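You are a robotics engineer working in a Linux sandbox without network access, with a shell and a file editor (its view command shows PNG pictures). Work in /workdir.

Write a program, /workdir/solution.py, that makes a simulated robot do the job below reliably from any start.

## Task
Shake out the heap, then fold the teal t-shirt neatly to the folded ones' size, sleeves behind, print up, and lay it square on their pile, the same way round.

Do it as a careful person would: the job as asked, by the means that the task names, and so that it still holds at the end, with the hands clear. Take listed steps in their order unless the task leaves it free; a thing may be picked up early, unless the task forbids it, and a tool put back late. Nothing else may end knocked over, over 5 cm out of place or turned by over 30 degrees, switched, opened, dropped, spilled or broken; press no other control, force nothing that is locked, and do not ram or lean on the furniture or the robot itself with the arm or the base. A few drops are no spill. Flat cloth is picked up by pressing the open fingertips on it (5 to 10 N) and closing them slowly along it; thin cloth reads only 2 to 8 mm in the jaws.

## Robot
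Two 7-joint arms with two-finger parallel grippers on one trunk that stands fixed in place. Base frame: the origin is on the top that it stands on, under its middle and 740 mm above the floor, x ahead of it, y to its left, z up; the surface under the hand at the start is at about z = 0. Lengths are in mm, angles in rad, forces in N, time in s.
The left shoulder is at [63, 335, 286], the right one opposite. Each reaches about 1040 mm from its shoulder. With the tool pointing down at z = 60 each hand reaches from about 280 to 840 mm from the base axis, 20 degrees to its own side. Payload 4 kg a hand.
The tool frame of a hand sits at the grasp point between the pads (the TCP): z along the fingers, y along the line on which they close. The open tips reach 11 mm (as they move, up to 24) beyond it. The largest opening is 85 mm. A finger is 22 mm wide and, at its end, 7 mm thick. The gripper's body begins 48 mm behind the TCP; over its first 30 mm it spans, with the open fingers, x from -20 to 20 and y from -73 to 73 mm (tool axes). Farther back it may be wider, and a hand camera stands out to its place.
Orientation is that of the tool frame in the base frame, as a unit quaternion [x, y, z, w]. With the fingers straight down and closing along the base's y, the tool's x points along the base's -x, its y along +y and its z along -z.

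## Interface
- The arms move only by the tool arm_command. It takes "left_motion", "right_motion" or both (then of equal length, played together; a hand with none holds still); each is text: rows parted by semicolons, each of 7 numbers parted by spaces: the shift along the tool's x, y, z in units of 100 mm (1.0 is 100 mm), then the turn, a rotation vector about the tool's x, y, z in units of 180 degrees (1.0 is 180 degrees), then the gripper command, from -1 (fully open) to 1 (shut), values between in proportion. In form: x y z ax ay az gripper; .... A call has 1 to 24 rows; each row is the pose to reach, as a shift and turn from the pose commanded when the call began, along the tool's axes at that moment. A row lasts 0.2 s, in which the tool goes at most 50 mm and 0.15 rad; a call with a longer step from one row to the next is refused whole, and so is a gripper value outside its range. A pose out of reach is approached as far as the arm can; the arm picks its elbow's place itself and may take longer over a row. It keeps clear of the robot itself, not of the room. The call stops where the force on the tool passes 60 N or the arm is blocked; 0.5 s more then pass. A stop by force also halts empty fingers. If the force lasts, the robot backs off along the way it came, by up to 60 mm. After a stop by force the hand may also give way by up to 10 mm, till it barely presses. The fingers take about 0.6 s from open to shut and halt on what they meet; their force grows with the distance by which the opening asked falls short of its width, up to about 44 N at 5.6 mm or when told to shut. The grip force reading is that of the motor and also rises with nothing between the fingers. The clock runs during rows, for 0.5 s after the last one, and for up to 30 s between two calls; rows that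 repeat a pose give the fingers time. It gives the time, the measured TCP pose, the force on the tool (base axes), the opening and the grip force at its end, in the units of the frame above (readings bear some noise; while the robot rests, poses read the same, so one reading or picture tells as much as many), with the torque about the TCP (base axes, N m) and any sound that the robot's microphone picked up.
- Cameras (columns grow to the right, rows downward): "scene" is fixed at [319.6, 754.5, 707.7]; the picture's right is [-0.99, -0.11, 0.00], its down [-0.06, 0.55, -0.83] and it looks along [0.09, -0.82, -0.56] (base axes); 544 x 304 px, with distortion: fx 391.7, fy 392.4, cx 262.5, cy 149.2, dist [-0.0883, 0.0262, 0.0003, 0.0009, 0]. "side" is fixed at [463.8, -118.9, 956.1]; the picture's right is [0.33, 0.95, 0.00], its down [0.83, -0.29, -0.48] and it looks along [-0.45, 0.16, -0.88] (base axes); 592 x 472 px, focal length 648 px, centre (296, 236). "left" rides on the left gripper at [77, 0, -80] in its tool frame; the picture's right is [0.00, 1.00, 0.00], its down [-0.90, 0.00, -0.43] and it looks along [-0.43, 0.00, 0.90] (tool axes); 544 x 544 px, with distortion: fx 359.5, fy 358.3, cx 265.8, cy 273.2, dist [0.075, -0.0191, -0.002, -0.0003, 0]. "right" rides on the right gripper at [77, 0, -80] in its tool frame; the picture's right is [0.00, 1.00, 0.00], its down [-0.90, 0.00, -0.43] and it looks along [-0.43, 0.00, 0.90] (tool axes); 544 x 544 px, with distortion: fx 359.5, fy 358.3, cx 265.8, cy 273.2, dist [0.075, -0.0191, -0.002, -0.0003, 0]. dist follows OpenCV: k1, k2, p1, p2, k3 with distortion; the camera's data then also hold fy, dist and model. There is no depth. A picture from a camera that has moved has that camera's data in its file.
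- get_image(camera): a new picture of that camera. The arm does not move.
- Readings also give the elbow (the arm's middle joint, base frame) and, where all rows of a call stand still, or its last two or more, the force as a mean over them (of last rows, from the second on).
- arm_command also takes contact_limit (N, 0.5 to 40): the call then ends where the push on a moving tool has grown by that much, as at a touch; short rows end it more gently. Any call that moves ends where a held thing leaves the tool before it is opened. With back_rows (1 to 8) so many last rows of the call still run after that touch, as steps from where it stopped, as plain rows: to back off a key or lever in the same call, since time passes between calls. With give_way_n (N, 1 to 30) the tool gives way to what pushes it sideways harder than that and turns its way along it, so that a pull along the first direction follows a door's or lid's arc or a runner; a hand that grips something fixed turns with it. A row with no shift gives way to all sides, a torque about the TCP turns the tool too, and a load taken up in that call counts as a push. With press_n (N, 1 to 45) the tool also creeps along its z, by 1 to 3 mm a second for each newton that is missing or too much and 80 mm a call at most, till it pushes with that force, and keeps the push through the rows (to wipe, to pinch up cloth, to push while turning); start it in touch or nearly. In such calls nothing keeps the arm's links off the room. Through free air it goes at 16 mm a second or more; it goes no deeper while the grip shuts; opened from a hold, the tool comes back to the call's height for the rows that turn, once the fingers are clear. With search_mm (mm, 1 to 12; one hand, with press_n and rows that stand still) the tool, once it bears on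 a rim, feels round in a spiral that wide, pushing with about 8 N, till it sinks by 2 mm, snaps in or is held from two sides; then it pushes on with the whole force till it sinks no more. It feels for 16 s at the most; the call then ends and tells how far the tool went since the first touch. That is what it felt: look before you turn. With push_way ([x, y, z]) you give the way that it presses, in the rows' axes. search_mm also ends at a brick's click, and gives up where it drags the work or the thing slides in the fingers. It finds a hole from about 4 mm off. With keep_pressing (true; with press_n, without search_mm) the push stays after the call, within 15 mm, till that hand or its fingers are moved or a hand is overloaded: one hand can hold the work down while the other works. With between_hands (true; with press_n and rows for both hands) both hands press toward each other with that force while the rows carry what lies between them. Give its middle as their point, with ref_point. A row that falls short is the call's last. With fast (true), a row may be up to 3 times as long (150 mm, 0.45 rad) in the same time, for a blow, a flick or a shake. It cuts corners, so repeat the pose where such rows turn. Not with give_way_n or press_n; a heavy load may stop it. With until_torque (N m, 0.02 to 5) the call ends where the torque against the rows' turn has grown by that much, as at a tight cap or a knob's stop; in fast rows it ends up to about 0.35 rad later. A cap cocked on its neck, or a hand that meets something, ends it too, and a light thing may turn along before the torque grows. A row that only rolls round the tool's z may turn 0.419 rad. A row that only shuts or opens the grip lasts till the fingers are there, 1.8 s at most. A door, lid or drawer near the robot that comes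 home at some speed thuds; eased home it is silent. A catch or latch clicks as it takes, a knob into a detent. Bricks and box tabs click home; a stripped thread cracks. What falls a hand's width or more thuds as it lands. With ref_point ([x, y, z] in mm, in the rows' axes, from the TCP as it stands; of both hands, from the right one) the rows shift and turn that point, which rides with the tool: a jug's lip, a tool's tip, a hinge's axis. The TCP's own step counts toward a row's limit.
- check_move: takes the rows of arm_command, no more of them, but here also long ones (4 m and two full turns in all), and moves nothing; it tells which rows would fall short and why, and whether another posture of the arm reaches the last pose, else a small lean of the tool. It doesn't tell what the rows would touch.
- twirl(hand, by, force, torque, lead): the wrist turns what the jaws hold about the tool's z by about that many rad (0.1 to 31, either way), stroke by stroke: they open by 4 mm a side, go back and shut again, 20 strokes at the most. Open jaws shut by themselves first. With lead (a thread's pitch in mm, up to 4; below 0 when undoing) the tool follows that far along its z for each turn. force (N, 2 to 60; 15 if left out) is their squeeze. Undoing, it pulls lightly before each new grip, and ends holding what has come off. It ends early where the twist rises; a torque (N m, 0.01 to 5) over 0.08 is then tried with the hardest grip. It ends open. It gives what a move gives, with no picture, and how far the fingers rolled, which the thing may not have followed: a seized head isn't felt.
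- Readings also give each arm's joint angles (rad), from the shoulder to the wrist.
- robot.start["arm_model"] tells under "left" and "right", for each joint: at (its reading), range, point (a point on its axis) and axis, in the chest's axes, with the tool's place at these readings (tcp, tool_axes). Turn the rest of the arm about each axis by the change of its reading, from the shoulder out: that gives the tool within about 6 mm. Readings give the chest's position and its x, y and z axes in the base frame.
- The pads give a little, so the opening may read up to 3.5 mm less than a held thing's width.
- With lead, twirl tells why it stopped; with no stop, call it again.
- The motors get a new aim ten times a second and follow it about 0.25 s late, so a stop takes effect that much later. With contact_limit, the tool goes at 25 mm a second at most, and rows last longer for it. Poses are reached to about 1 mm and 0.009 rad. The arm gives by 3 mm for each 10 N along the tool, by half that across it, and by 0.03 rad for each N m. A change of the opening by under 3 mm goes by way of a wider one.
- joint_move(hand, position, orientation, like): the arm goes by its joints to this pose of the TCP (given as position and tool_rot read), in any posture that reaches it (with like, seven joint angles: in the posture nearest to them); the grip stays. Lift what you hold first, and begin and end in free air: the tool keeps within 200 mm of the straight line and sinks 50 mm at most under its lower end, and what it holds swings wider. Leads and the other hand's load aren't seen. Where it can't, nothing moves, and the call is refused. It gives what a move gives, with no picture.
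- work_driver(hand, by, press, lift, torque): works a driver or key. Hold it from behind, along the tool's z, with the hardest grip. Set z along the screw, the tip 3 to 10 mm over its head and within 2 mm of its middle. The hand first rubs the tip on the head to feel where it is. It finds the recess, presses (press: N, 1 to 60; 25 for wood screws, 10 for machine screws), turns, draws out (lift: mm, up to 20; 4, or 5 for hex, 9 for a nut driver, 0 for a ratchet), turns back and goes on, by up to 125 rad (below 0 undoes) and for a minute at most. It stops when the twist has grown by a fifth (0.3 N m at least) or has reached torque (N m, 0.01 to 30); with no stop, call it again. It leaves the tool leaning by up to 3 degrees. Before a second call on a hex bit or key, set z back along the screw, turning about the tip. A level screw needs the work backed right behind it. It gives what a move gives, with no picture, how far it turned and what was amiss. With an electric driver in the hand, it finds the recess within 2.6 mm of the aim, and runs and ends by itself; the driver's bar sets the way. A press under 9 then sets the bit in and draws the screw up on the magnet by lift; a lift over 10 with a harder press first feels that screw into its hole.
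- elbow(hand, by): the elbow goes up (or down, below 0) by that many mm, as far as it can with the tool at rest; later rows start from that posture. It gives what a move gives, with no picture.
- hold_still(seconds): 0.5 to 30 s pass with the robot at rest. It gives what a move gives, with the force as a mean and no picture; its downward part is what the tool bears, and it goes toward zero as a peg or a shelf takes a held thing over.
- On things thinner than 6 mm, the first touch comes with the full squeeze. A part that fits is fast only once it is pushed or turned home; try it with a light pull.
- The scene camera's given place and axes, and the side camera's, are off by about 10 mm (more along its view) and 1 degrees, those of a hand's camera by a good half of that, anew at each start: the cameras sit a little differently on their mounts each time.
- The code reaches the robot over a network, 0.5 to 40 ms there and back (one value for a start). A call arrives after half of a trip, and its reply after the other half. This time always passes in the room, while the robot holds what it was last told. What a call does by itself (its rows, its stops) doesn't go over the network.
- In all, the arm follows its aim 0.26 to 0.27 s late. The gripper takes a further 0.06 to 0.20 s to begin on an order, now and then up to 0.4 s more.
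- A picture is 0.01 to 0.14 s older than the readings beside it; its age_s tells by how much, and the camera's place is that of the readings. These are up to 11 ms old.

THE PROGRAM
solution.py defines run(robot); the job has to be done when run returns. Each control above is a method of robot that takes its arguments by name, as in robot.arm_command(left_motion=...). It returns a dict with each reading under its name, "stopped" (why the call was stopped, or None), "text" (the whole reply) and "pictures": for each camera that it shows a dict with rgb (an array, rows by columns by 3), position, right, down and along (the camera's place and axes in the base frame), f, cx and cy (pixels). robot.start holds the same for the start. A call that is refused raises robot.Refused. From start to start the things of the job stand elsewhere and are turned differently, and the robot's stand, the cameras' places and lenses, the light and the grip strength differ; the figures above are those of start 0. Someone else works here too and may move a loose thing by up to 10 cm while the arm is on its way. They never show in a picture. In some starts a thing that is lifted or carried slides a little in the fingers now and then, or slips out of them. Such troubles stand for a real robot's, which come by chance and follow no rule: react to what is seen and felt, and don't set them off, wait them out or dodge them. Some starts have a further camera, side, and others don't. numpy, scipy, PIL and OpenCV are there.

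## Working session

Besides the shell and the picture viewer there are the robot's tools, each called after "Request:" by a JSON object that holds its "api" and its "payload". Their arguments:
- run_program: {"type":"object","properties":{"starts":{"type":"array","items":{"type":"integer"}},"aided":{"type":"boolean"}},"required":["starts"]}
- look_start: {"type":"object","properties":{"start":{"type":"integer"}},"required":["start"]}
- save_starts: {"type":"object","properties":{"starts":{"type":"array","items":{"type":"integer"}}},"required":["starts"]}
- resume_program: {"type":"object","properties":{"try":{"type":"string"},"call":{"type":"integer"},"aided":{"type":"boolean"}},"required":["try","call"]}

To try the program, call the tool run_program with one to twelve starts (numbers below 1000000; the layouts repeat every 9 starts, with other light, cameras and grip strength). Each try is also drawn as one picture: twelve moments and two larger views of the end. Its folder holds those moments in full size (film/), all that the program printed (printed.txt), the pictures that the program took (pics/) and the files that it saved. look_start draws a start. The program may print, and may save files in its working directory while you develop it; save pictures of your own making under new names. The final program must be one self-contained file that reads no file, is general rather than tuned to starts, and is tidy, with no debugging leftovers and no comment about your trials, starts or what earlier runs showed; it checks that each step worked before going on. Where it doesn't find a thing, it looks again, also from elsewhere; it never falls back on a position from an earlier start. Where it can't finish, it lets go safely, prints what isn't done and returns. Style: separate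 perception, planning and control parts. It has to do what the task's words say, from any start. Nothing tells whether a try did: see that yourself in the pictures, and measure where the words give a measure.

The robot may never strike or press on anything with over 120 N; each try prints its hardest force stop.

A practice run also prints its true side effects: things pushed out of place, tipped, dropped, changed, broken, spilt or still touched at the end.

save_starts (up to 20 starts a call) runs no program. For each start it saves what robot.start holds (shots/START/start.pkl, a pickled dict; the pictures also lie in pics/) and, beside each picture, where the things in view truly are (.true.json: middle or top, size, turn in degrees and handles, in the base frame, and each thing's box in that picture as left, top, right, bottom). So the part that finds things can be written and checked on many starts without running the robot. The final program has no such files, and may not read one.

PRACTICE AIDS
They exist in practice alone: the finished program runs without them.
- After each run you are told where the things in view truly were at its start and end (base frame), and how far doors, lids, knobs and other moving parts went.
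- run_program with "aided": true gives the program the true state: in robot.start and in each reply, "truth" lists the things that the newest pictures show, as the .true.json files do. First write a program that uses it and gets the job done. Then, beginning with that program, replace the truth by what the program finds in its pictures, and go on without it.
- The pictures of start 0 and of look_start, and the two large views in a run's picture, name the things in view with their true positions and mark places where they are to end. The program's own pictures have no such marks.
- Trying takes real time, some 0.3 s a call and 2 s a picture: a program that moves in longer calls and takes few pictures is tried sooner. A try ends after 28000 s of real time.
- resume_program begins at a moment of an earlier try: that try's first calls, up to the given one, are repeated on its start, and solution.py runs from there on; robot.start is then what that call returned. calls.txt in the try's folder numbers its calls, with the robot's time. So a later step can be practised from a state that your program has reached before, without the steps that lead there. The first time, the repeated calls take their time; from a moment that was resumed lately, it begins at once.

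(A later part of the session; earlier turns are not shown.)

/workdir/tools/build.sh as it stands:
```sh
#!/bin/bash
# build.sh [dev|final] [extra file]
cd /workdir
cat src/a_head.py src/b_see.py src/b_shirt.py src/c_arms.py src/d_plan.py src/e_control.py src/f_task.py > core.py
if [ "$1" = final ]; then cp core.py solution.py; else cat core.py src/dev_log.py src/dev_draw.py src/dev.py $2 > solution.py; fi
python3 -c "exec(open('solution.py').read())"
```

```bash
cd /workdir; cat src/d_plan.py src/e_control.py
```

```text
# ------------------------------------------------------------------ planning: moves

UP = np.array([0, 0, 1.0])
PINCH_OPENING, BRUSH_OPENING = 30, 46
PARKED = pose((440, -105), 280, opening=PINCH_OPENING)
WORK_MIDDLE = np.array([410, 110])
HANG_X, HANG_Z = 360, 480
LAY_END_X = 588
WIDEST_HOLD = 540
PILE_PADDING = 9
TOW_INSET, RUN_UP = 14, 190
FOLD_ROLL = 15
HALF_FOLD_LIFT, HEM_SLIDE, HALF_FOLD_HEM_X = 175, 75, 480


@dataclass
class Grip:
    """A place to pinch: the jaws close along the axis, or turned from it by one of the turns."""
    point: np.ndarray
    axis: float
    top: float = 2
    turns: tuple = (0,)


def camera_over(point, height, yaw=-180):
    """The pose in which the hand camera looks down on the point from this height."""
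    result = pose(point, height, yaw, 15 * heading(yaw), 85)
    result[:3] -= tool_axes(result) @ [77, 0, -80]
    return result


def round_trip(point):
    """Poses from which the hand camera sees the point from three sides."""
    return [pose(point + (140, -45), 430, -260, opening=85), pose(point + (140, 35), 430, -100, opening=85),
            pose(point + (50, 35), 270, -180, (-12, 0), 85)]


def pinch_poses(grip):
    """(cost, pose just over the cloth) for every way of taking a grip; both tips land together."""
    for turn, half_turns in itertools.product(grip.turns, range(-2, 3)):
        yaw = wrap(grip.axis + turn - 90, 180) + 180 * half_turns
        for lean in (0, 10, -10, 18, -18, 26, -26) if -320 < yaw < -40 else ():
            cost = 0.5 * abs(turn) + 0.6 * abs(lean) + 0.03 * abs(yaw + 170)
            yield cost, tips_at(grip.point, grip.top + 10, yaw, lean * heading(yaw), PINCH_OPENING)


def backed_off(start, by, opening=None):
    return shifted(start, -by * tool_axes(start)[:, 2], opening)


def pick_and_carry(grip, carries):
    """Routes that come down on the grip and go on by each of carries(pose), with their costs."""
    return [(cost + extra, [backed_off(at, 80), at, *way])
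            for cost, at in pinch_poses(grip) for extra, way in carries(at)]


def hold_middle(spread):
    return max(WORK_MIDDLE[1], spread / 2 - 45)


def lift_options(grips):
    """Both hands take their grips and raise them side by side, the left hand to the left."""
    line = grips["left"].point - grips["right"].point
    spread, turn = np.linalg.norm(line), wrap(90 - bearing(line))

    def lift(side):
        def carries(at):
            yaw = np.clip(at[3] + turn, -280, -80)
            hanging = pose((HANG_X, hold_middle(spread) + side * spread / 2), HANG_Z, yaw)
            yield 0.3 * abs(yaw - at[3] - turn), [shifted(at, 70 * UP, 0), hanging]
        return carries

    return {hand: pick_and_carry(grips[hand], lift(side)) for hand, side in SIDES.items()}


def lay_options(held, first_x, hanging):
    """The shirt, which hangs down by this much, touches down near the robot and is drawn out away
    from it. In the last three waypoints the opened fingers brush the edge that they held flat."""
    spread = held["left"][1] - held["right"][1]
    options = {}
    for hand, side in SIDES.items():
        y, yaw = hold_middle(spread) + side * spread / 2, held[hand][3]
        options[hand] = [(0.3 * (abs(aside) - back), [
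            pose((first_x, y), HANG_Z + 5, yaw, (0, aside)),
            pose((first_x + 15, y), hanging, yaw, (0, aside)),
            pose((0.5 * (first_x + LAY_END_X), y), hanging / 2, yaw),
            tips_at((LAY_END_X - 50, y), 30, yaw, (back, 0)),
            tips_at((LAY_END_X, y), 9, yaw, (back, 0)),
            *(tips_at((LAY_END_X + ahead, y), z - 0.45 * back, yaw, (back, 0), BRUSH_OPENING)
              for ahead, z in ((-4, 3), (30, 3), (55, 13)))])
            for aside, back in itertools.product({0, 12, -12 * side}, (0, -10, -20))]
    return options


def toss_options(grip):
    """The left hand alone takes a grip and raises the shirt clear of the table."""
    def carries(at):
        yield 0, [shifted(at, 130 * UP, 0), pose((400, 110), 400, -180, (-20, 0)),
                  pose((430, 110), 570, -180, (-45, 0))]
    return {"left": pick_and_carry(grip, carries)}


def trail_options():
    """The shirt that hangs from the left hand is drawn out in a line across the table."""
    return {"left": [(0, [pose((430, first_y), 480, -180, (-35, 0)), pose((430, 230), 170, -180, (-10, 0)),
                          tips_at((430, 410), 10, -180, (0, 0))]) for first_y in (-40, 0, 40)]}


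def set_down_options(poses, holding):
    """Hands that still hold cloth lower it over the free middle of the table; the others give way."""
    options = {}
    for hand, side in SIDES.items():
        start = poses[hand]
        if hand in holding:
            ends = [pose(start[:2] + share * (WORK_MIDDLE - start[:2]), 90, start[3]) for share in (1, 0.7, 0.4, 0)]
        else:
            ends = [shifted(start, (0, side * away, 0)) for away in (0, 80, 160)]
        options[hand] = [(10 * rank, [shifted(end, max(start[2] - end[2], 0) / 2 * UP), end])
                         for rank, end in enumerate(ends)]
    return options


def fold_options(grips, ends, rises, top, draw=0, lift=0):
    """Each hand draws its grip back and up, carries it over in an arch and sets it down at its end.
    It turns along with the cloth as far as it can, so that the edge in its jaws falls forward and
    lies flat. The last waypoint takes the empty hand away."""
    def arch(hand):
        ahead = bearing(ends[hand] - grips[hand].point)

        def carries(at):
            start = shifted(at, np.r_[-draw * heading(ahead), lift - 10], 0)
            for forward, aside in itertools.product((36, 30, 24, 12, 0, -18), (0, 15, -15)):
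                lean = forward * heading(ahead) + aside * heading(ahead + 90)
                end = tips_at(ends[hand], top + 6 + 0.3 * abs(forward), at[3], lean)
                way = [shifted(start + (end - start) * (1 - np.cos(angle)) / 2, rises[hand] * np.sin(angle) * UP)
                       for angle in np.linspace(0, np.pi, 9)[not lift:]]
                yield 0.8 * (36 - forward) + 0.4 * abs(aside), [*way, backed_off(end, 60, PINCH_OPENING)]
        return carries

    return {hand: pick_and_carry(grips[hand], arch(hand)) for hand in HANDS}


def tow_course(start, angle, pile, top, short):
    """(place, height, neck direction) for the folded edge on its way round to the pile's neck end
    and straight onto the pile, where it stops short of home by that much. It goes high while the
    trailing end climbs the pile's edge, lest that drag the top shirt along."""
    end = TOW_INSET + short - pile.length / 2
    along, aside = pile.local(start)
    if abs(aside) < 70:
        lane = np.linspace(along, end, 4)
        return [(start, top + 25, angle), (pile.point(lane[1], aside / 3), top + 35, pile.angle),
                (pile.point(lane[2]), top + 30, pile.angle), (pile.point(end), top + 16, pile.angle)]
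    entry = pile.point(RUN_UP, -50)
    turned = min(angle, -60)
    return [(start + 10 * heading(angle + 150), 55, angle - 5),
            (start + (entry - start) * (0, 0.3), 85, 0.25 * angle + 0.75 * turned),
            (start + (entry - start) * (0.6, 0.7), 90, turned),
            (entry, top + 70, pile.angle - 55),
            (pile.point(RUN_UP - 30, 15), top + 90, pile.angle - 20),
            (pile.point(RUN_UP - 100, 5), top + 130, pile.angle),
            (pile.point(max(end + 40, 5), -0.1 * short), top + 100, pile.angle),
            (pile.point(end, -0.1 * short), top + 16, pile.angle)]


def tow_options(grips, package, pile, top, short):
    """Both hands tow the folded shirt by its folded edge. Its far end trails, which keeps the folds
    shut. In the last two waypoints the right hand goes away empty while the left holds on."""
    spots = {hand: package.local(grip.point) for hand, grip in grips.items()}
    middle = package.point(np.mean([along for along, _ in spots.values()]))
    course = tow_course(middle, package.angle, pile, top, short)
    shares = np.linspace(0, 1, len(course))
    leans = {"left": ([(0, 0), (15, 0), (10, 15)], [size * heading(pile.angle + 90) for size in (0, 12, 24)]),
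             "right": ([size * heading(way) for size in (42, 50, 58) for way in (-105, -85)],
                       [size * heading(way) for size in (25, 37, 48) for way in (-55, -30, -5)])}

    def tow(hand):
        aside = spots[hand][1]

        def carries(at):
            for far, last in itertools.product(*leans[hand]) if abs(wrap(at[3] - package.angle + 90)) < 60 else ():
                lean = np.array([np.interp(shares, (0, 0.35, 0.62, 0.9), ends)
                                 for ends in np.transpose([at[4:6], far, far, last])]).T
                way = [tips_at(place + aside * heading(angle + 90), z, at[3] + wrap(angle - package.angle), tilt)
                       for (place, z, angle), tilt in zip(course, lean)]
                away = tips_at(pile.point(110, 1.5 * aside), top + 140, way[-1][3], far, PINCH_OPENING)
                rest = [backed_off(way[-1], 55, PINCH_OPENING), away] if hand == "right" else [way[-1]] * 2
                yield 0.3 * np.linalg.norm([far, last], axis=1).sum(), [*way, *rest]
        return carries

    return {hand: pick_and_carry(grip, tow(hand)) for hand, grip in grips.items()}


def home_options(held, aside, pile, top):
    """The left hand, which holds the folded edge that far aside of its middle, draws it to the
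    pile's end; then it goes away empty."""
    ends = [tips_at(pile.point(TOW_INSET - pile.length / 2, aside), top + 16, held[3], lean * heading(pile.angle + 90))
            for lean in (0, 12, 24, 33)]
    return {"left": [(distance(end[4:6], held[4:6]), [
        end, backed_off(end, 55, PINCH_OPENING), pose(pile.point(110, 70), top + 170, end[3], opening=PINCH_OPENING)])
        for end in ends]}


# ------------------------------------------------------------------ planning: where to take hold

def both_ways(first, second):
    return [{"left": first, "right": second}, {"left": second, "right": first}]


def tip_grip(corner, axis, deeper):
    """A grip with both fingertips on the cloth of a corner."""
    return Grip(corner.point + (24 + deeper) * corner.inward, axis, 6, (0, 30, -30, 60, -60, 90))


def pair_grips(outline, pair, deeper):
    """Grips on two corners. Where an edge runs between them the jaws close across it and close
    to it, so that it stands up between them and comes to lie flat either way up."""
    grips = []
    for corner, other in (pair, pair[::-1]):
        line = bearing(other.point - corner.point)
        off_line = wrap(bearing(corner.inward) - line)
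        inward = heading(line + 90 * np.sign(off_line))
        probes = corner.point + 19 * heading(line) + np.arange(20, -20, -1)[:, None] * inward
        outside = outline.depth(probes) < 0
        if 65 < corner.angle < 125 and abs(abs(off_line) - corner.angle / 2) < 25 and outside[-1] > outside[0]:
            edge = probes[outside.argmax()]
            grips.append(Grip(edge + (15 + deeper) * inward, bearing(inward), 2, (0, 20, -20, 40, -40)))
        else:
            grips.append(tip_grip(corner, line + 90, deeper))
    return grips


def were_held(corners, last_ends):
    return [any(distance(corner.point, end) < 70 for end in last_ends) for corner in corners]


def promise(outline, pair, last_ends):
    """Sharp corners far apart are likely true corners; cloth on both sides of them hangs folded.
    Best is a corner that was just held, with one that hung from it by the length of an edge."""
    first, second = pair
    span, bluntness = distance(first.point, second.point), first.angle + second.angle
    held = sum(were_held(pair, last_ends))
    if held == 1:
        return 1000 + abs(first.point[0] - second.point[0]) - abs(span - 310) - 2 * bluntness
    share = np.mean((outline.points - first.point) @ across(second.point - first.point) > 0)
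    return span - 1.5 * bluntness - 150 * min(share, 1 - share) - 150 * held


def print_down_first(outline, ways, print_up):
    """Of the two ways to share grips between the hands: those that may lay the print down, and the rest."""
    if print_up is None:
        return ways, []
    left, right = (ways[0][hand].point for hand in HANDS)
    turns_over = (outline.centre - right) @ across(left - right) < 0
    first, second = ways if turns_over == print_up else ways[::-1]
    return [first], [second]


def opening_holds(outline, hem, last_ends, deeper):
    """Two-handed holds that should open the shirt further, the most promising first, as (whether it
    is on the hem, ways to share its grips between the hands). The hem is taken so that the print
    will go down; a hold on one side brings the hem round to where that can be done."""
    def ways(pair):
        return both_ways(*pair_grips(outline, pair, deeper))

    if hem:
        corners = [hem_corner(outline, hem, side) for side in (1, -1)]
        sides = [(corner, sleeve_corner(outline, hem, side)) for corner, side in zip(corners, (1, -1))]
        named = [(pair is corners, print_down_first(outline, ways(pair), print_is_up(outline, hem)))
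                 for pair in (corners, *sides) if pair[1] and not all(were_held(pair, last_ends))]
        for rank, on_hem in ((0, True), (0, False), (1, False), (1, True)):
            yield on_hem, [way for kind, ranked in named if kind == on_hem for way in ranked[rank]]
    pairs = [pair for pair in itertools.combinations(outline.corners, 2) if distance(pair[0].point, pair[1].point) > 190]
    for pair in sorted(pairs, key=lambda pair: -promise(outline, pair, last_ends))[:6]:
        yield False, ways(pair)


def over_pile(point, pile):
    return (np.abs(pile.local(point)) < np.array([pile.length, pile.width]) / 2 + 20).all()


def lone_grips(outline, deeper, floor):
    """Single grips: the sharpest and most outlying corner first, the middle of the cloth last."""
    ranked = sorted(outline.corners, key=lambda corner: corner.angle - 0.5 * distance(corner.point, outline.centre))
    middle = Grip(outline.points[outline.depth(outline.points).argmax()], 0, floor + 15, (0, 45, -45, 90))
    return [*(tip_grip(corner, bearing(corner.inward), 3 * deeper) for corner in ranked), middle]


def edge_grip(outline, near, inward, inset, top):
    """A grip across the silhouette's edge where that passes this point."""
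    probes = near + np.arange(-45, 46)[:, None] * heading(inward)
    inside = np.min([outline.depth(probes + aside * heading(inward + 90)) for aside in (-6, 6)], 0) > 0
    if inside[0] or not inside.any():
        raise Trouble("an edge of the shirt is not in its place")
    return Grip(probes[inside.argmax()] + inset * heading(inward), inward, top)


def side_grips(outline, frame, side, deeper):
    """Grips on one side edge of the flat shirt: at the hem and far out on the sleeve."""
    along, aside = frame.local(outline.points).T
    depth, nearer_hem = (outline.depth(outline.points - back * heading(frame.angle)) - deeper for back in (0, 7))
    scores = (np.where((depth > 15) & (nearer_hem > 14), side * aside - 0.7 * along, -np.inf),
              np.where((depth > 14) & (along > 320) & (along < 380), side * aside + 0.3 * along, -np.inf))
    return [Grip(outline.points[score.argmax()], frame.angle - 90 * side, top, turns)
            for score, top, turns in zip(scores, (2, 4), ((0, 20, -20), (0, 20, -20, 40, -40)))]


def end_grips(outline, box, end, spread, inset, top, off_middle=0):
    """Grips side by side on the box's front (1) or back (-1) end, whichever faces the robot."""
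    inward = box.angle + 90 + 90 * end
    return {hand: edge_grip(outline, box.point(end * (box.length / 2 - 10), off_middle - end * side * spread / 2),
                            inward, inset, top) for hand, side in SIDES.items()}


def side_fold_choices(outline, frame, side, creases, deeper):
    """Ways to fold one side in. creases: how far from the frame's middle the fold is to run, at
    the hem and at the sleeve."""
    grips = side_grips(outline, frame, side, deeper)
    spots = [frame.local(grip.point) for grip in grips]
    ends = [frame.point(along, side * (2 * crease + FOLD_ROLL) - aside)
            for (along, aside), crease in zip(spots, creases)]
    rises = [0.37 * distance(grip.point, end) for grip, end in zip(grips, ends)]
    return [[fold_options(*way, 4) for way in zip(both_ways(*grips), both_ways(*ends), both_ways(*rises))]]


def half_fold_choices(outline, strip, length, deeper):
    """Ways to fold the strip's neck end over its hem, so that it gets this length. The neck end is
    first drawn back and lifted; the hem slides after it, which leaves the hands room to turn."""
    grips = end_grips(outline, strip, 1, strip.width - 38, 15 + deeper, 6)
    spots = {hand: strip.local(grip.point) for hand, grip in grips.items()}
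    needed = np.clip(strip.point(-strip.length / 2)[0] - HALF_FOLD_HEM_X - HEM_SLIDE, 0, 80)
    for turns, draw in (((0, 20, -20), needed), ((0, 20, -20), 0), ((35, 50), 0)):
        grips["left"].turns = turns
        ends = {hand: strip.point(strip.length - along - 2 * length - FOLD_ROLL + draw + HEM_SLIDE, aside)
                for hand, (along, aside) in spots.items()}
        yield [fold_options(grips, ends, dict.fromkeys(HANDS, 40), 16, draw, HALF_FOLD_LIFT)]


def tow_choices(outline, package, pile, top, deeper):
    """Ways to tow the folded shirt, first those that the right hand can follow all the way. The more
    is left for the left hand alone, the nearer to the middle it takes hold."""
    under = top if over_pile(package.point(-package.length / 2), pile) else 0
    for short, spread in ((0, 130), (15, 130), (30, 110), (45, 105), (60, 105), (80, 105), (100, 130)):
        grips = end_grips(outline, package, -1, spread, 17 + deeper, under + 14, spread / 2 - 65)
        yield [tow_options(grips, package, pile, top, short)]
# ------------------------------------------------------------------ control

class Hands:
    """Moves the two hands along routes of poses and checks that they got there."""

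    def __init__(self, robot):
        self.robot = robot
        self.reading = robot.start
        self.planner = RoutePlanner(robot.start)
        self.aim = {hand: pose((0, 0), 0, opening=self.width(hand)) for hand in HANDS}

    def position(self, hand):
        return np.array(self.reading[hand + "_position"], float)

    def axes(self, hand):
        return Rotation.from_quat(self.reading[hand + "_tool_rot"]).as_matrix()

    def width(self, hand):
        return self.reading[hand + "_gripper_width"]

    def pose(self, hand):
        """The measured pose, with the opening last asked for."""
        axes, aim = self.axes(hand), self.aim[hand]
        up = -axes[:, 2]
        lean = heading(bearing(up)) * np.degrees(np.arccos(min(up[2], 1)))
        left_over = tool_axes(pose((0, 0), 0, aim[3], lean)).T @ axes
        yaw = aim[3] - bearing(left_over[:, 0])
        return pose(self.position(hand), self.position(hand)[2], yaw, lean, aim[6])

    def plan(self, options):
        """(cost, routes) of the best options that the robot confirms it can follow, or None."""
        joints = {hand: np.array(self.reading[hand + "_joint angles"]) for hand in HANDS}
        plans = self.planner.choose(joints, {hand: self.pose(hand) for hand in HANDS}, options)
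        return next((plan for plan in plans if self.can_follow(plan[1])), None)

    def can_follow(self, routes):
        paths = subdivide({hand: np.array([self.pose(hand), *route]) for hand, route in routes.items()}, 250, 50)
        count = len(next(iter(paths.values())))
        kept = np.linspace(0, count - 1, min(count, 24)).round().astype(int)
        try:
            verdict = self.robot.check_move(**self.motions({hand: path[kept] for hand, path in paths.items()}))["text"]
        except self.robot.Refused:
            return True
        return all(float(miss) < 8 for miss in re.findall(r"short by ([\d.]+) mm", verdict))

    def motions(self, paths):
        return {hand + "_motion": self.rows(hand, poses) for hand, poses in paths.items()}

    def rows(self, hand, poses):
        axes = self.axes(hand)
        shifts = (poses[:, :3] - self.position(hand)) @ axes / 100
        turns = Rotation.from_matrix(axes.T @ tool_axes(poses)).as_rotvec() / np.pi
        grips = np.clip(1 - 2 * poses[:, 6] / 85, -1, 1)
        return "; ".join(" ".join(f"{value:.5f}" for value in row) for row in np.c_[shifts, turns, grips])

    def play(self, paths, **options):
        """Plays one pose a row; gives why the robot stopped early, if it did."""
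        for first in range(0, len(next(iter(paths.values()))), 24):
            part = {hand: np.array(path[first:first + 24]) for hand, path in paths.items()}
            try:
                self.reading = self.robot.arm_command(**self.motions(part), **options)
            except self.robot.Refused as refusal:
                return str(refusal)
            self.aim.update({hand: poses[-1] for hand, poses in part.items()})
            if self.reading["stopped"]:
                return self.reading["stopped"]
            if not options.keys() & {"press_n", "contact_limit"}:
                for hand in part:
                    if distance(self.position(hand), self.aim[hand][:3]) > 15:
                        return f"the {hand} hand fell short"
        return None

    def travel(self, routes, step=45, **options):
        routes = {hand: np.array([self.pose(hand), *route]) for hand, route in routes.items()}
        if step > 50:
            options["fast"] = True
        return self.play(subdivide(routes, step, min(step / 6, 20)), **options)

    def move(self, routes, step=45):
        stopped = self.travel(routes, step)
        if stopped:
            raise Trouble(stopped)

    def take_posture(self, hand, target):
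        """Goes to a pose by the joints, which also puts the elbow on top; tells whether it could."""
        try:
            self.reading = self.robot.joint_move(
                hand=hand, position=target[:3].tolist(),
                orientation=Rotation.from_matrix(tool_axes(target)).as_quat().tolist(),
                like=self.planner.arms[hand].posture(target, ELBOW_Y[hand]).tolist())
        except self.robot.Refused:
            return False
        self.aim[hand] = np.r_[target[:6], self.aim[hand][6]]
        return not self.reading["stopped"]

    def mend_posture(self, hand):
        """Brings back an elbow that has wandered, with the hand staying where it is."""
        if abs(self.reading[hand + "_elbow"][1] - ELBOW_Y[hand]) > 45:
            self.take_posture(hand, self.aim[hand])

    def picture(self):
        return self.robot.get_image(camera="left")["pictures"]["left"]

    def go(self, targets):
        """Takes empty hands to their targets, together or one ahead of the other."""
        options = {}
        for hand, target in targets.items():
            start = self.pose(hand)
            raised = shifted(start, max(target[2] - start[2], 0) * UP)
            level = shifted(target, (start[2] - target[2]) * UP)
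            outward = shifted(start, (max(330 - start[0], 0), 0, 40))
            options[hand] = [(cost, [via, target]) for cost, via in (
                (0, (start + target) / 2), (5, start), (5, target), (8, raised), (8, level), (8, outward))]
        plan = self.plan(options)
        if plan is None or self.travel(plan[1], 110):
            held_up = [hand for hand in targets if not self.take_posture(hand, targets[hand])]
            if not all(self.take_posture(hand, targets[hand]) for hand in held_up):
                raise Trouble("the arms found no way")

    def pinch(self, routes):
        """Comes down on the cloth, presses on it and closes the jaws; checks that they hold cloth."""
        if self.travel({hand: [route[0], route[0], backed_off(route[1], 45)] for hand, route in routes.items()}, 110):
            raise Missed("a hand did not get to the cloth")
        self.travel(legs(routes, 1, 2), contact_limit=4)
        openings = np.r_[[1] * 5, np.linspace(0.8, 0, 5), 0, 0]
        paths = {hand: [shifted(self.pose(hand), 0.3 * (k % 2) * self.axes(hand)[:, 0], share * route[1][6])
                        for k, share in enumerate(openings)] for hand, route in routes.items()}
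        self.play(paths, press_n=6.5)
        if not self.holding(routes, 1.25):
            self.release(routes)
            raise Missed("a pinch caught no cloth")

    def holding(self, hands, least=0.6):
        return all(least < self.width(hand) < 20 for hand in hands)

    def carry(self, routes, step=45):
        self.move(routes, step)
        if not self.holding(routes):
            raise Trouble("the cloth slipped out of the jaws")

    def open(self, hands, opening=PINCH_OPENING):
        self.play({hand: [shifted(self.pose(hand), 0.4 * row * UP, opening) for row in range(1, 5)]
                   for hand in hands})

    def retreat(self, hands, by=80):
        self.move({hand: [backed_off(self.pose(hand), by)] for hand in hands})

    def release(self, hands, retreat=80):
        self.open(hands)
        self.retreat(hands, retreat)

    def leave(self, routes):
        self.open(routes)
        self.travel(routes)

    def stretch(self, widest):
        """Draws the hands apart until the cloth between them is taut."""
        extra = (widest - distance(self.position("left"), self.position("right"))) / 2
        if extra > 3:
            self.travel({hand: [shifted(self.pose(hand), (0, side * extra, 0))] for hand, side in SIDES.items()},
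                        4, contact_limit=2.2)
            self.carry({hand: [shifted(self.pose(hand), (0, -3 * side, 0))] for hand, side in SIDES.items()})

    def shake(self, hands, stroke):
        beats = (1, 1, -1, -1) * 3 + (0,)
        paths = {hand: [shifted(self.pose(hand), beat * stroke) for beat in beats] for hand in hands}
        stopped = self.play(paths, fast=True)
        if stopped or not self.holding(hands):
            raise Trouble(stopped or "the cloth slipped out of the jaws")
```

```bash
cd /workdir; cat src/f_task.py; cat src/dev.py src/dev_log.py
```

```text
# ------------------------------------------------------------------ the job

ROUNDS = 30
SPREADS_PER_TOSS = 7
LOOKOUTS = ((230, 420), (330, 580), (480, 450), (410, 120), (330, -20))


class Job:
    def __init__(self, robot):
        self.hands = Hands(robot)
        self.mount = np.zeros(6)
        self.pile = self.pile_top = None
        self.last_ends = []
        self.spreads = 0
        self.hem_holds = 0

    # ---- looking

    def picture_from(self, target):
        self.hands.go({"right": PARKED, "left": target})
        self.hands.mend_posture("right")
        return self.hands.picture()

    def view(self, point, height):
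        return View(self.picture_from(camera_over(point, height)), self.mount)

    def calibrate_camera(self):
        """Finds the flower on the pile and measures the camera's mount and the pile's height by it."""
        self.hands.take_posture("left", pose((330, 430), 400))
        self.hands.take_posture("right", PARKED)
        for point in LOOKOUTS:
            first = self.picture_from(camera_over(point, 560))
            pixel = flower_pixel(View(first))
            if pixel is None:
                continue
            flower = View(first).on_plane(pixel, 40)
            found = calibrate([first, *map(self.picture_from, round_trip(flower))])
            if found:
                self.mount, self.pile_top = found[0], found[1][2]
                return self.locate_pile(flower)
        raise Trouble("the pile was not found")

    def locate_pile(self, near):
        for point in (near + (70, 0), *LOOKOUTS):
            pile = find_pile(self.view(point, 500), self.pile_top)
            if pile:
                self.pile = pile
                return
        raise Trouble("the pile was not found")

    def look(self, z=3, point=WORK_MIDDLE, height=590):
        """The shirt's outline at height z; looks from further places until all of it has been seen."""
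        views = [self.view(point, height)]
        if point is WORK_MIDDLE:
            self.hands.mend_posture("left")
        for elsewhere in LOOKOUTS:
            outline, unseen = find_shirt(views, z)
            if outline and len(unseen) < 4:
                return outline
            views.append(self.view(np.clip(unseen.mean(0), (260, -20), (480, 560)) if outline else elsewhere, 560))
        outline, _ = find_shirt(views, z)
        if outline is None:
            raise Trouble("the teal shirt was not found")
        return outline

    def look_at_pile(self):
        return self.look(self.pile_top + PILE_PADDING + 18, self.pile.point(60), 500)

    # ---- handling

    def best_plan(self, choices):
        plans = [plan for plan in map(self.hands.plan, choices) if plan]
        return min(plans, key=lambda plan: plan[0])[1] if plans else None

    def first_plan(self, alternatives, what):
        routes = next(filter(None, map(self.best_plan, alternatives)), None)
        if routes is None:
            raise Trouble(what + " is out of reach")
        return routes

    def pick(self, routes, step=45):
        self.hands.pinch(routes)
        self.hands.carry(legs(routes, 2), step)

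    def transfer(self, routes, step=45):
        """Pinches, carries as far as the routes keep the jaws shut, lets go and leaves."""
        end = 2 + np.count_nonzero(routes["left"][2:, 6] == 0)
        self.pick(legs(routes, 0, end), step)
        self.hands.leave(legs(routes, end))

    @staticmethod
    def insist(step):
        """Does a step that begins with a look and a pinch; after a miss it pinches further in."""
        for deeper in (0, 4, 9):
            try:
                return step(deeper)
            except Missed:
                continue
        raise Trouble("the cloth could not be pinched")

    def let_go(self):
        """Sets down whatever is still held and draws the hands back."""
        hands = self.hands
        holding = [hand for hand in HANDS if hands.holding([hand])]
        if any(hands.position(hand)[2] > 180 for hand in holding):
            routes = self.best_plan([set_down_options({hand: hands.pose(hand) for hand in HANDS}, holding)])
            if routes:
                hands.travel(routes)
        hands.open(HANDS)
        for hand in HANDS:
            if hands.position(hand)[2] < 150:
                hands.travel({hand: [backed_off(hands.pose(hand), 70)]})
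        self.last_ends = []

    # ---- shaking out

    def toss(self, outline, deeper):
        """Lifts the shirt by one corner, shakes it and draws it out in a line."""
        grips = lone_grips(outline, deeper, self.pile_top if over_pile(outline.centre, self.pile) else 0)
        self.pick(self.first_plan(([toss_options(grip)] for grip in grips), "the shirt"))
        self.hands.shake(["left"], 45 * UP)
        self.hands.carry(self.first_plan([[trail_options()]], "the table"))
        self.hands.release(["left"])
        self.last_ends, self.spreads = [], 0

    def spread(self, routes, on_hem):
        """Lifts the shirt with both hands, stretches and shakes it and draws it out on the table."""
        self.pick(routes)
        if self.hands.reading["right_elbow"][1] < ELBOW_LAST_Y:
            self.hands.mend_posture("right")
        self.hands.stretch(WIDEST_HOLD)
        self.hands.shake(HANDS, 25 * UP)
        held = {hand: self.hands.pose(hand) for hand in HANDS}
        nearest, hanging = (160, CUT_LENGTH) if on_hem else (190, 320)
        lay = self.first_plan(([lay_options(held, x, hanging)] for x in range(nearest, 400, 30)), "the table")
        self.hands.carry(legs(lay, 0, 1), 35)
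        self.hands.carry(legs(lay, 1, -3), 40)
        self.last_ends = [self.hands.position(hand)[:2] for hand in HANDS]
        self.hem_holds = self.hem_holds + 1 if on_hem else 0
        self.hands.open(HANDS, BRUSH_OPENING)
        self.hands.move(legs(lay, -3), 12)
        self.hands.retreat(HANDS)

    def shake_out(self, deeper):
        """Gives the shirt's outline and frame if it lies ready for folding; otherwise works on it once."""
        outline = self.look()
        if over_pile(outline.centre, self.pile):
            outline = self.look_at_pile()
        outline.corners = [corner for corner in outline.corners if not over_pile(corner.point, self.pile)]
        hem = find_hem(outline)
        frame = body_frame(outline, hem)
        if frame and lies_ready(outline, frame):
            self.spreads = 0
            return outline, frame
        if frame and self.hem_holds == 1:
            self.last_ends = []
        self.spreads += not deeper
        if outline.span > 320 and self.spreads <= SPREADS_PER_TOSS:
            for on_hem, ways in opening_holds(outline, hem, self.last_ends, deeper):
                routes = self.best_plan(map(lift_options, ways))
                if routes:
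                    return self.spread(routes, on_hem)
        return self.toss(outline, deeper)

    # ---- folding

    def fold_side(self, outline, frame, side, creases):
        def step(deeper):
            choices = side_fold_choices(self.look() if deeper else outline, frame, side, creases, deeper)
            self.transfer(self.first_plan(choices, "the side edge"))

        self.insist(step)
        folded = self.look(7)
        if np.abs(side_profile(folded, frame, side) - np.mean(creases)).max() > 28:
            raise Trouble("a side did not stay folded in")
        return folded

    def fold_sides(self, outline, frame):
        width = self.pile.width - 4
        outline = self.fold_side(outline, frame, -1, [width / 2 + 2] * 2)
        return self.fold_side(outline, frame, 1, width - side_profile(outline, frame, -1)[[1, -3]])

    def fold_in_half(self, outline, frame):
        def step(deeper):
            seen = self.look(7) if deeper else outline
            strip = neat_box(seen, frame.angle, CUT_LENGTH, self.pile.width - 4)
            if strip is None:
                raise Trouble("the sides are not folded in straight")
            choices = half_fold_choices(seen, strip, self.pile.length + 4, deeper)
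            self.transfer(self.first_plan(choices, "the shoulder edge"))

        self.insist(step)

    # ---- stacking

    def tow(self, outline, package, deeper):
        pile, top = self.pile, self.pile_top + PILE_PADDING
        routes = self.first_plan(tow_choices(outline, package, pile, top, deeper), "the pile")
        _, aside = package.local(fingertips(routes["left"][1])[:2])
        self.pick(legs(routes, 0, -2), 25)
        self.hands.leave({"right": routes["right"][-2:]})
        home = self.first_plan([[home_options(self.hands.pose("left"), aside, pile, top)]], "the pile's end")
        self.hands.carry(legs(home, 0, 1), 12)
        self.hands.leave(legs(home, 1))

    def stack(self):
        """Tows the folded shirt onto the pile, until it is seen to lie there square and neat."""
        self.locate_pile(self.pile.centre)
        outline = self.look(15)
        for deeper in (0, 4, 9, 9, 9):
            package = find_package(outline, self.pile)
            if package is None:
                raise Trouble("the shirt is not folded neatly")
            short, aside = self.pile.local(package.centre)
            if np.hypot(short, aside) < 22 and abs(wrap(package.angle - self.pile.angle)) < 9:
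                if bare_share(View(self.hands.picture(), self.mount), self.pile, self.pile_top, outline.mask) < 0.15:
                    return
            if short < 40 and abs(aside) < 100:
                break
            try:
                self.tow(outline, package, deeper)
            except Trouble:
                self.let_go()
            arrived = distance(self.hands.position("left")[:2], self.pile.centre) < 220
            outline = self.look_at_pile() if arrived else self.look(15)
        raise Trouble("the shirt does not lie square on the pile")

    def do(self):
        """Whenever a step goes wrong, the shirt is shaken out and folded anew."""
        self.calibrate_camera()
        reason = "the shirt could not be spread out"
        for _ in range(ROUNDS):
            try:
                flat = self.insist(self.shake_out)
                if flat:
                    outline, frame = flat
                    self.fold_in_half(self.fold_sides(outline, frame), frame)
                    return self.stack()
            except Trouble as trouble:
                reason = trouble
                self.let_go()
        raise Trouble(reason)


def run(robot):
    job = Job(robot)
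    try:
        job.do()
    except Trouble as trouble:
        job.let_go()
        print("Not done: the teal t-shirt does not lie folded on the pile;", trouble)
# ---- development hooks
_D={'n':0,'truth':None,'last':None,'things':{},'views':None,'frame':None}
def _save():
    if _D['last']:
        views,o,L,truth,marks,text,z=_D['last']
        cv2.imwrite('s%02d.jpg'%_D['n'],draw_state(views,o,L,truth,marks,text,z)[...,::-1],[cv2.IMWRITE_JPEG_QUALITY,92])
def _picture(self):
    r=self.robot.get_image(camera='left')
    for t in r.get('truth') or []:
        if t['name'].startswith('teal'): _D['truth']=t
        else:
            old=_D['things'].get(t['name'])
            if old and distance(old['centre'],t['centre'])>4: log('MOVED',t['name'],old['centre'],t['centre'])
            _D['things'][t['name']]=t
    return r['pictures']['left']
Hands.picture=_picture
_find_shirt=find_shirt
def find_shirt(views,z): _D['views']=list(views); return _find_shirt(views,z)
_look=Job.look
def look(self,z=3,point=WORK_MIDDLE,height=590):
    o=_look(self,z,point,height); _D['n']+=1; L=find_hem(o) if not _D['frame'] or z==3 else None; t=_D['truth']; r=self.hands.reading
    text='%d t%.0f cov %.2f %s fl %.0f'%(_D['n'],r['clock'],o.cover,'hem %.0f'%hem_misfit(o,L) if L else '',o.flower_area)
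    _D['last']=[_D['views'],o,L,t,[],text,z]; _save()
    _pk.dump(dict(views=[v.__dict__ for v in _D['views']],truth=t,z=z,mount=self.mount,pile_top=self.pile_top,last_ends=self.last_ends,pile=dict(self.pile.__dict__),things=_D['things'],frame=_D['frame'] and _D['frame'].__dict__),open('s%02d.pkl'%_D['n'],'wb'))
    log('LOOK',text,'v',len(_D['views']),'top',t and t['top_z'])
    if _D['frame'] and z<10: log('   profile',*[side_profile(o,_D['frame'],s).round().astype(int) for s in (-1,1)])
    return o
Job.look=look
_ready=lies_ready
def lies_ready(o,f):
    ok=_ready(o,f); _D['frame']=f if ok else None
    if ok: log('FLAT',f.centre,f.angle,f.width)
    return ok
_pinch=Hands.pinch
def pinch(self,routes,*a,**k):
    if _D['last']:
        _D['last'][4]+=[(v[1],(255,0,255) if h=='left' else (255,160,0)) for h,v in routes.items()]; _save()
    return _pinch(self,routes,*a,**k)
Hands.pinch=pinch
_play=Hands.play
def play(self,paths,**o):
    r0=self.reading; t0=r0['clock']; s=_play(self,paths,**o); r=self.reading
    _pk.dump(dict(paths=paths,o=o,stop=s,t=(t0,r['clock']),q=[{h:x[h+'_joint angles'] for h in HANDS} for x in (r0,r)]),open('plays.pkl','ab'))
    x=' | '.join(l for l in extras(r).split(' | ') if l and 'hardest press' not in l and 'changed by as much' not in l)
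    if 'press_n' in o: log(' pinch %.0fs'%(r['clock']-t0),*[(h[0],self.pose(h)[:6].round().astype(int).tolist(),self.width(h),r[h+'_grip_force']) for h in paths])
    if x or s and 'changed by as much' not in s: log('  play',list(o),s,'|',x[:200])
    if r['right_elbow'][1]<-335: log('  ELBOW',r['right_elbow'],self.pose('right'))
    return s
Hands.play=play
_open=Hands.open
def _opn(self,hands,*a): log('  open',*[(h[0],self.pose(h)[:6].round().astype(int).tolist(),self.width(h)) for h in hands]); _open(self,hands,*a)
Hands.open=_opn
_tp=Hands.take_posture
def tp(self,h,t):
    e=self.reading[h+'_elbow']; ok=_tp(self,h,t); log('  posture',h,e,self.reading[h+'_elbow'],self.reading['stopped'] or '','' if ok else 'REFUSED'); return ok
Hands.take_posture=tp
_stretch=Hands.stretch
def stretch(self,*a):
    d=distance(self.position('left'),self.position('right')); log('  hang',[(self.width(h),self.reading[h+'_grip_force']) for h in HANDS]); _stretch(self,*a)
    log('  stretch %.0f -> %.0f'%(d,distance(self.position('left'),self.position('right'))),[self.width(h) for h in HANDS])
Hands.stretch=stretch
_can=Hands.can_follow
def can(self,routes):
    cm=self.robot.check_move
    class R:
        Refused=self.robot.Refused
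        def check_move(_,**k):
            try: r=cm(**k)
            except R.Refused as e: log('  CHECK refused',e); raise
            if 'fall short' in r['text']: log('  CHECK',extras(r)[:330])
            return r
    rb=self.robot; self.robot=R()
    try: return _can(self,routes)
    finally: self.robot=rb
Hands.can_follow=can
_spread=Job.spread
def spread(self,routes,on_hem): log(' SPREAD','hem' if on_hem else ''); return _spread(self,routes,on_hem)
Job.spread=spread
def _tinit(self,*a): log('TROUBLE',*a); Exception.__init__(self,*a)
Trouble.__init__=_tinit
_fit_box=fit_box
def fit_box(*a):
    b=_fit_box(*a); log('  box',b.centre,b.angle,b.length,b.width); return b
_neat=neat_box
def neat_box(o,*a):
    b=_neat(o,*a); x=_fit_box(o.mask,a[0])
    log('  neat',bool(b),'fill %.2f stray %.0f'%(o.cover*CUT_AREA/x.length/x.width,np.abs(x.local(o.points)[:,1]).max()-x.width/2),'flower',x.local(o.flower)+[FLOWER_FROM_NECK-x.length/2,0] if o.flower is not None else None,'off',_D['job'].pile.local(x.centre),wrap(x.angle-_D['job'].pile.angle)); return b
_bare=bare_share
def bare_share(*a):
    b=_bare(*a); log('  bare %.2f'%b); return b
_shake_out=Job.shake_out
class _Cap(Exception): pass
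CAP=560
def shake_out(self,d):
    if self.hands.reading['clock']>CAP: raise _Cap()
    _D['frame']=None
    return _shake_out(self,d)
Job.shake_out=shake_out
_locate=Job.locate_pile
def locate(self,n): _locate(self,n); log('PILE',self.pile.centre,self.pile.angle,self.pile.length,self.pile.width,self.pile_top,self.mount*[1,1,1,57,57,57])
Job.locate_pile=locate
_init=Job.__init__
def init(self,robot): _D['job']=self; _init(self,robot)
Job.__init__=init
_run=run
def run(robot):
    try: _run(robot)
    except _Cap: log('CAPPED')
    except Exception:
        import traceback; log('CRASH',traceback.format_exc())
    j=_D['job']; log('END',j.hands.reading['clock'],_D['truth'])
import time as _t, pickle as _pk
_T0=_t.time()
def log(*a):
    open('log.txt','a').write('%4d '%(_t.time()-_T0)+' '.join(str(np.round(v,1).tolist()) if isinstance(v,(np.ndarray,float,np.floating)) else str(v) for v in a)+'\n')
_STD=('clock','left_','right_','chest')
def extras(r): return ' | '.join(l for l in r['text'].split('\n') if not l.startswith(_STD) and 'allow a turn' not in l)
```

```bash
cd /workdir; cat /tmp/h1.py; python3 /tmp/h1.py | tail -80; ls runs | tail -30; cat tools/res.py; nproc; free -g
```

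```text
import glob,re
print('HALF FOLDS')
for f in sorted(glob.glob('runs/029_*/log.txt')+glob.glob('runs/031_*/log.txt')+glob.glob('runs/034_*/log.txt')):
    L=open(f).read().split('\n')
    for i,l in enumerate(L):
        if 'neat True' in l and 'flower None' in l:
            nx=L[i+1:i+12]
            p=next((x for x in nx if ' pinch ' in x),''); o=next((x for x in nx if ' open ' in x),''); n=[(nx[k-1],x) for k,x in enumerate(nx) if 'neat' in x and 'flower [' in x]
            w=lambda s:re.findall(r'\], ([\d.]+(?:, [\d.]+)?)\)',s)
            print(f[5:-8],'strip w',L[i-1].split()[-1],'pinch',w(p),'open',w(o),n and (n[0][0].split()[-2:],n[0][1][12:60]))
print('SLIPS')
for f in sorted(glob.glob('runs/02[79]_*/log.txt')+glob.glob('runs/034_*/log.txt')):
    L=open(f).read().split('\n')
    for i,l in enumerate(L):
        if 'TROUBLE' in l and ('slipped' in l or 'left the tool' in l):
            j=max(k for k in range(i) if ' pinch ' in L[k] and 'TROUBLE' not in L[k])
            w=lambda s:re.findall(r'\], ([\d.]+(?:, [\d.]+)?)\)',s)
            print(f[5:-8],w(L[j]),[x[5:70].strip() for x in L[j+1:i] if 'play' not in x],l[13:50],w(next(x for x in L[i:] if ' open ' in x)))
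HALF FOLDS
029_start31 strip w 166.7 pinch ['2.3, 29.8', '2.7, 30.2'] open ['2.3', '2.7'] (['232.8', '166.9'], 'True fill 0.95 stray 3 flower [1.5, 2.7] off [11')
029_start32 strip w 171.9 pinch ['1.6, 36.8', '2.0, 36.8'] open ['1.6', '2.0'] (['219.1', '180.2'], 'True fill 0.93 stray 8 flower [18.0, -9.5] off [')
029_start33 strip w 164.0 pinch ['0.0, 30.2', '2.0, 38.0'] open ['0.0', '2.0'] []
029_start33 strip w 165.0 pinch ['2.6, 37.6', '5.5, 4.9'] open ['2.6', '2.7'] (['230.9', '164.1'], 'True fill 0.96 stray 2 flower [12.9, 1.3] off [1')
029_start34 strip w 166.0 pinch ['1.8, 40.8', '3.8, 16.7'] open ['1.8', '3.1'] (['237.1', '167.2'], 'False fill 0.99 stray 20 flower [9.0, -2.8] off ')
029_start35 strip w 170.7 pinch ['6.8, 5.4', '6.0, 4.8'] open ['3.2', '2.5'] (['225.8', '168.5'], 'True fill 0.95 stray 3 flower [13.2, 8.2] off [1')
029_start36 strip w 174.1 pinch ['6.8, 4.5', '6.5, 2.8'] open ['3.6', '2.7'] (['221.0', '174.2'], 'True fill 0.92 stray 9 flower [8.4, 20.4] off [4')
029_start37 strip w 168.3 pinch ['5.6, 6.4', '4.5, 5.1'] open ['85.1', '30.2'] []
029_start38 strip w 164.0 pinch ['2.0, 38.6', '2.3, 38.5'] open ['2.0', '2.2'] (['219.9', '175.0'], 'True fill 0.95 stray 2 flower [14.4, 23.1] off [')
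029_start39 strip w 170.4 pinch ['3.2, 44.3', '2.3, 22.5'] open ['85.1', '30.2'] []
029_start39 strip w 175.1 pinch ['1.8, 43.3', '3.1, 44.0'] open ['1.8', '2.8'] (['240.6', '219.1'], 'False fill 0.92 stray 7 flower [-5.9, -27.1] off')
029_start40 strip w 172.0 pinch ['6.0, 6.3', '5.9, 4.5'] open ['2.6', '2.4'] (['227.3', '180.1'], 'True fill 0.96 stray 1 flower [9.1, 2.5] off [10')
031_start33 strip w 165.0 pinch ['1.5, 34.7', '5.5, 3.5'] open ['1.5', '2.8'] (['223.7', '166.1'], 'True fill 0.93 stray 3 flower [13.4, -8.8] off [')
034_start42 strip w 175.2 pinch ['5.6, 4.5', '5.4, 4.4'] open ['3.0', '2.6'] (['232.1', '173.3'], 'True fill 0.98 stray 3 flower [13.2, 5.2] off [1')
034_start43 strip w 170.0 pinch ['2.1, 45.3', '5.3, 6.3'] open ['2.1', '3.0'] (['224.7', '170.0'], 'True fill 0.95 stray 2 flower [7.5, 5.3] off [18')
034_start44 strip w 174.0 pinch ['1.9, 21.2', '4.2, 21.7'] open ['1.9', '3.6'] (['226.5', '184.1'], 'True fill 0.97 stray 2 flower [9.6, -0.8] off [1')
034_start45 strip w 162.0 pinch ['6.6, 5.0', '3.9, 20.4'] open ['1.9', '3.4'] (['225.0', '178.0'], 'True fill 0.93 stray 2 flower [5.7, 4.3] off [52')
034_start46 strip w 180.0 pinch ['1.9, 24.9', '3.6, 24.7'] open ['1.9', '3.6'] (['232.1', '204.0'], 'True fill 0.90 stray 5 flower [-2.7, -25.1] off ')
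034_start48 strip w 170.0 pinch ['2.1, 35.7', '4.0, 11.3'] open ['2.1', '4.0'] (['220.8', '183.5'], 'True fill 0.96 stray 1 flower [10.5, 3.9] off [9')
034_start49 strip w 176.1 pinch ['1.9, 36.9', '2.4, 36.9'] open ['1.9', '2.4'] (['233.5', '180.0'], 'True fill 0.94 stray 0 flower [7.4, 1.3] off [12')
034_start52 strip w 178.0 pinch ['6.5, 4.3', '6.3, 4.5'] open ['0.0', '4.0'] []
034_start53 strip w 174.1 pinch ['6.8, 4.3', '7.2, 3.6'] open ['2.7', '2.7'] (['232.0', '176.1'], 'True fill 0.96 stray 1 flower [10.2, 6.5] off [1')
SLIPS
027_start18 ['6.5, 6.2', '3.0, 6.7'] [] the cloth slipped out of the jaws ['0.2', '2.9']
027_start18 ['7.0, 6.1', '6.0, 6.7'] [] the cloth slipped out of the jaws ['0.0', '3.4']
027_start19 ['5.1, 7.1', '3.8, 7.3'] [] the cloth slipped out of the jaws ['3.5', '0.0']
027_start20 ['1.6, 6.1'] [] stopped in row 13 (left hand): the he ['0.0', '30.5']
027_start22 ['4.9, 7.4', '5.1, 6.4'] [] the cloth slipped out of the jaws ['4.6', '0.0']
027_start25 ['7.4, 6.1', '3.3, 6.6'] [] the cloth slipped out of the jaws ['0.0', '2.9']
027_start26 ['7.1, 4.7', '4.4, 5.9'] [] the cloth slipped out of the jaws ['0.2', '4.4']
027_start26 ['7.3, 7.0', '3.3, 6.4'] [] the cloth slipped out of the jaws ['0.0', '3.3']
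027_start28 ['6.1, 7.3', '3.4, 6.6'] [] the cloth slipped out of the jaws ['0.0', '3.3']
029_start30 ['2.1, 9.0'] [] stopped in row 19 (left hand): the he ['0.0', '30.6']
029_start30 ['6.5, 2.0', '7.7, 5.6'] ['hang [(3.6, 23.9), (5.8, 2.9)]'] the cloth slipped out of the jaws ['3.6', '0.0']
029_start31 ['6.8, 7.1', '5.8, 3.6'] ['hang [(6.0, 3.6), (3.3, 30.2)]'] the cloth slipped out of the jaws ['0.2', '3.3']
034_start44 ['6.2, 7.8', '5.7, 4.3'] ['hang [(4.4, 21.9), (5.2, 2.4)]'] the cloth slipped out of the jaws ['4.4', '0.0']
034_start45 ['5.0, 4.0', '4.6, 3.7'] ['hang [(2.8, 21.2), (3.7, 2.9)]'] the cloth slipped out of the jaws ['2.8', '0.0']
034_start46 ['5.2, 6.0', '5.5, 3.1'] ['hang [(4.3, 4.0), (3.3, 24.4)]'] the cloth slipped out of the jaws ['0.0', '3.3']
034_start52 ['6.5, 4.3', '6.3, 4.5'] [] stopped in row 3 (left hand): the hel ['0.0', '4.0']
029_start39
029_start40
029_start41
030_start100
030_start101
030_start102
030_start103
030_start104
030_start105
030_start106
030_start107
030_start108
030_start109
030_start110
030_start111
031_start33
032_start33
033_start33
034_start42
034_start43
034_start44
034_start45
034_start46
034_start47
034_start48
034_start49
034_start50
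034_start51
034_start52
034_start53
"""res.py exp.py RUN:CALL[:variant] ... : dev solution.py that resumes with the job state of the RUN whose call has this clock; exp.py defines exp(job,robot,variant)"""
import sys,pickle,re,glob,subprocess,numpy as np
exp=sys.argv[1]
st=pickle.load(open('/workdir/shots/0/start.pkl','rb'))
states=[]
for a in sys.argv[2:]:
    run,call,var=(a+':0').split(':')[:3]
    d=pickle.load(open(sorted(glob.glob(f'/workdir/runs/{run}/s*.pkl'))[0],'rb'))
    if 'mount' in d: mount=d['mount']
    else: mount=np.array(eval(re.search(r'mount (\[.*?\])',open(f'/workdir/runs/{run}/log.txt').read()).group(1)))/[1,1,1,57,57,57]
    t=[float(l.split()[1]) for l in open(f'/workdir/runs/{run}/calls.txt') if l.split()[0]==call][0]
    p=d['pile']; states.append((t,list(map(float,mount)),list(map(float,p['centre'])),[float(p[k]) for k in ('angle','length','width')],var))
print([(s[0],s[-1]) for s in states])
code=f'''
_MODEL={st["arm_model"]!r}
{open(exp).read()}
def _run(robot):
    robot.start['arm_model']=_MODEL; robot.start.setdefault('chest position',[0,0,285.6])
    t,mount,centre,box,var=min({states!r},key=lambda s:abs(s[0]-robot.start['clock']))
    job=Job(robot); job.mount=np.array(mount); job.pile_top=33
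    job.pile=Pile(np.array(centre),*box,np.array([.2,-.9]),np.array([.3,-.4])); log('RESUME',t,var)
    for h in HANDS:
        if job.hands.width(h)<20: job.hands.aim[h][6]=0
    try: exp(job,robot,var)
    except Trouble as t: log('TROUBLE',t)
'''
open('/tmp/res_extra.py','w').write(code)
subprocess.run(['/workdir/tools/build.sh','dev','/tmp/res_extra.py'])
2
               total        used        free      shared  buff/cache   available
Mem:               3           0           3           0           0           3
Swap:              0           0           0
```

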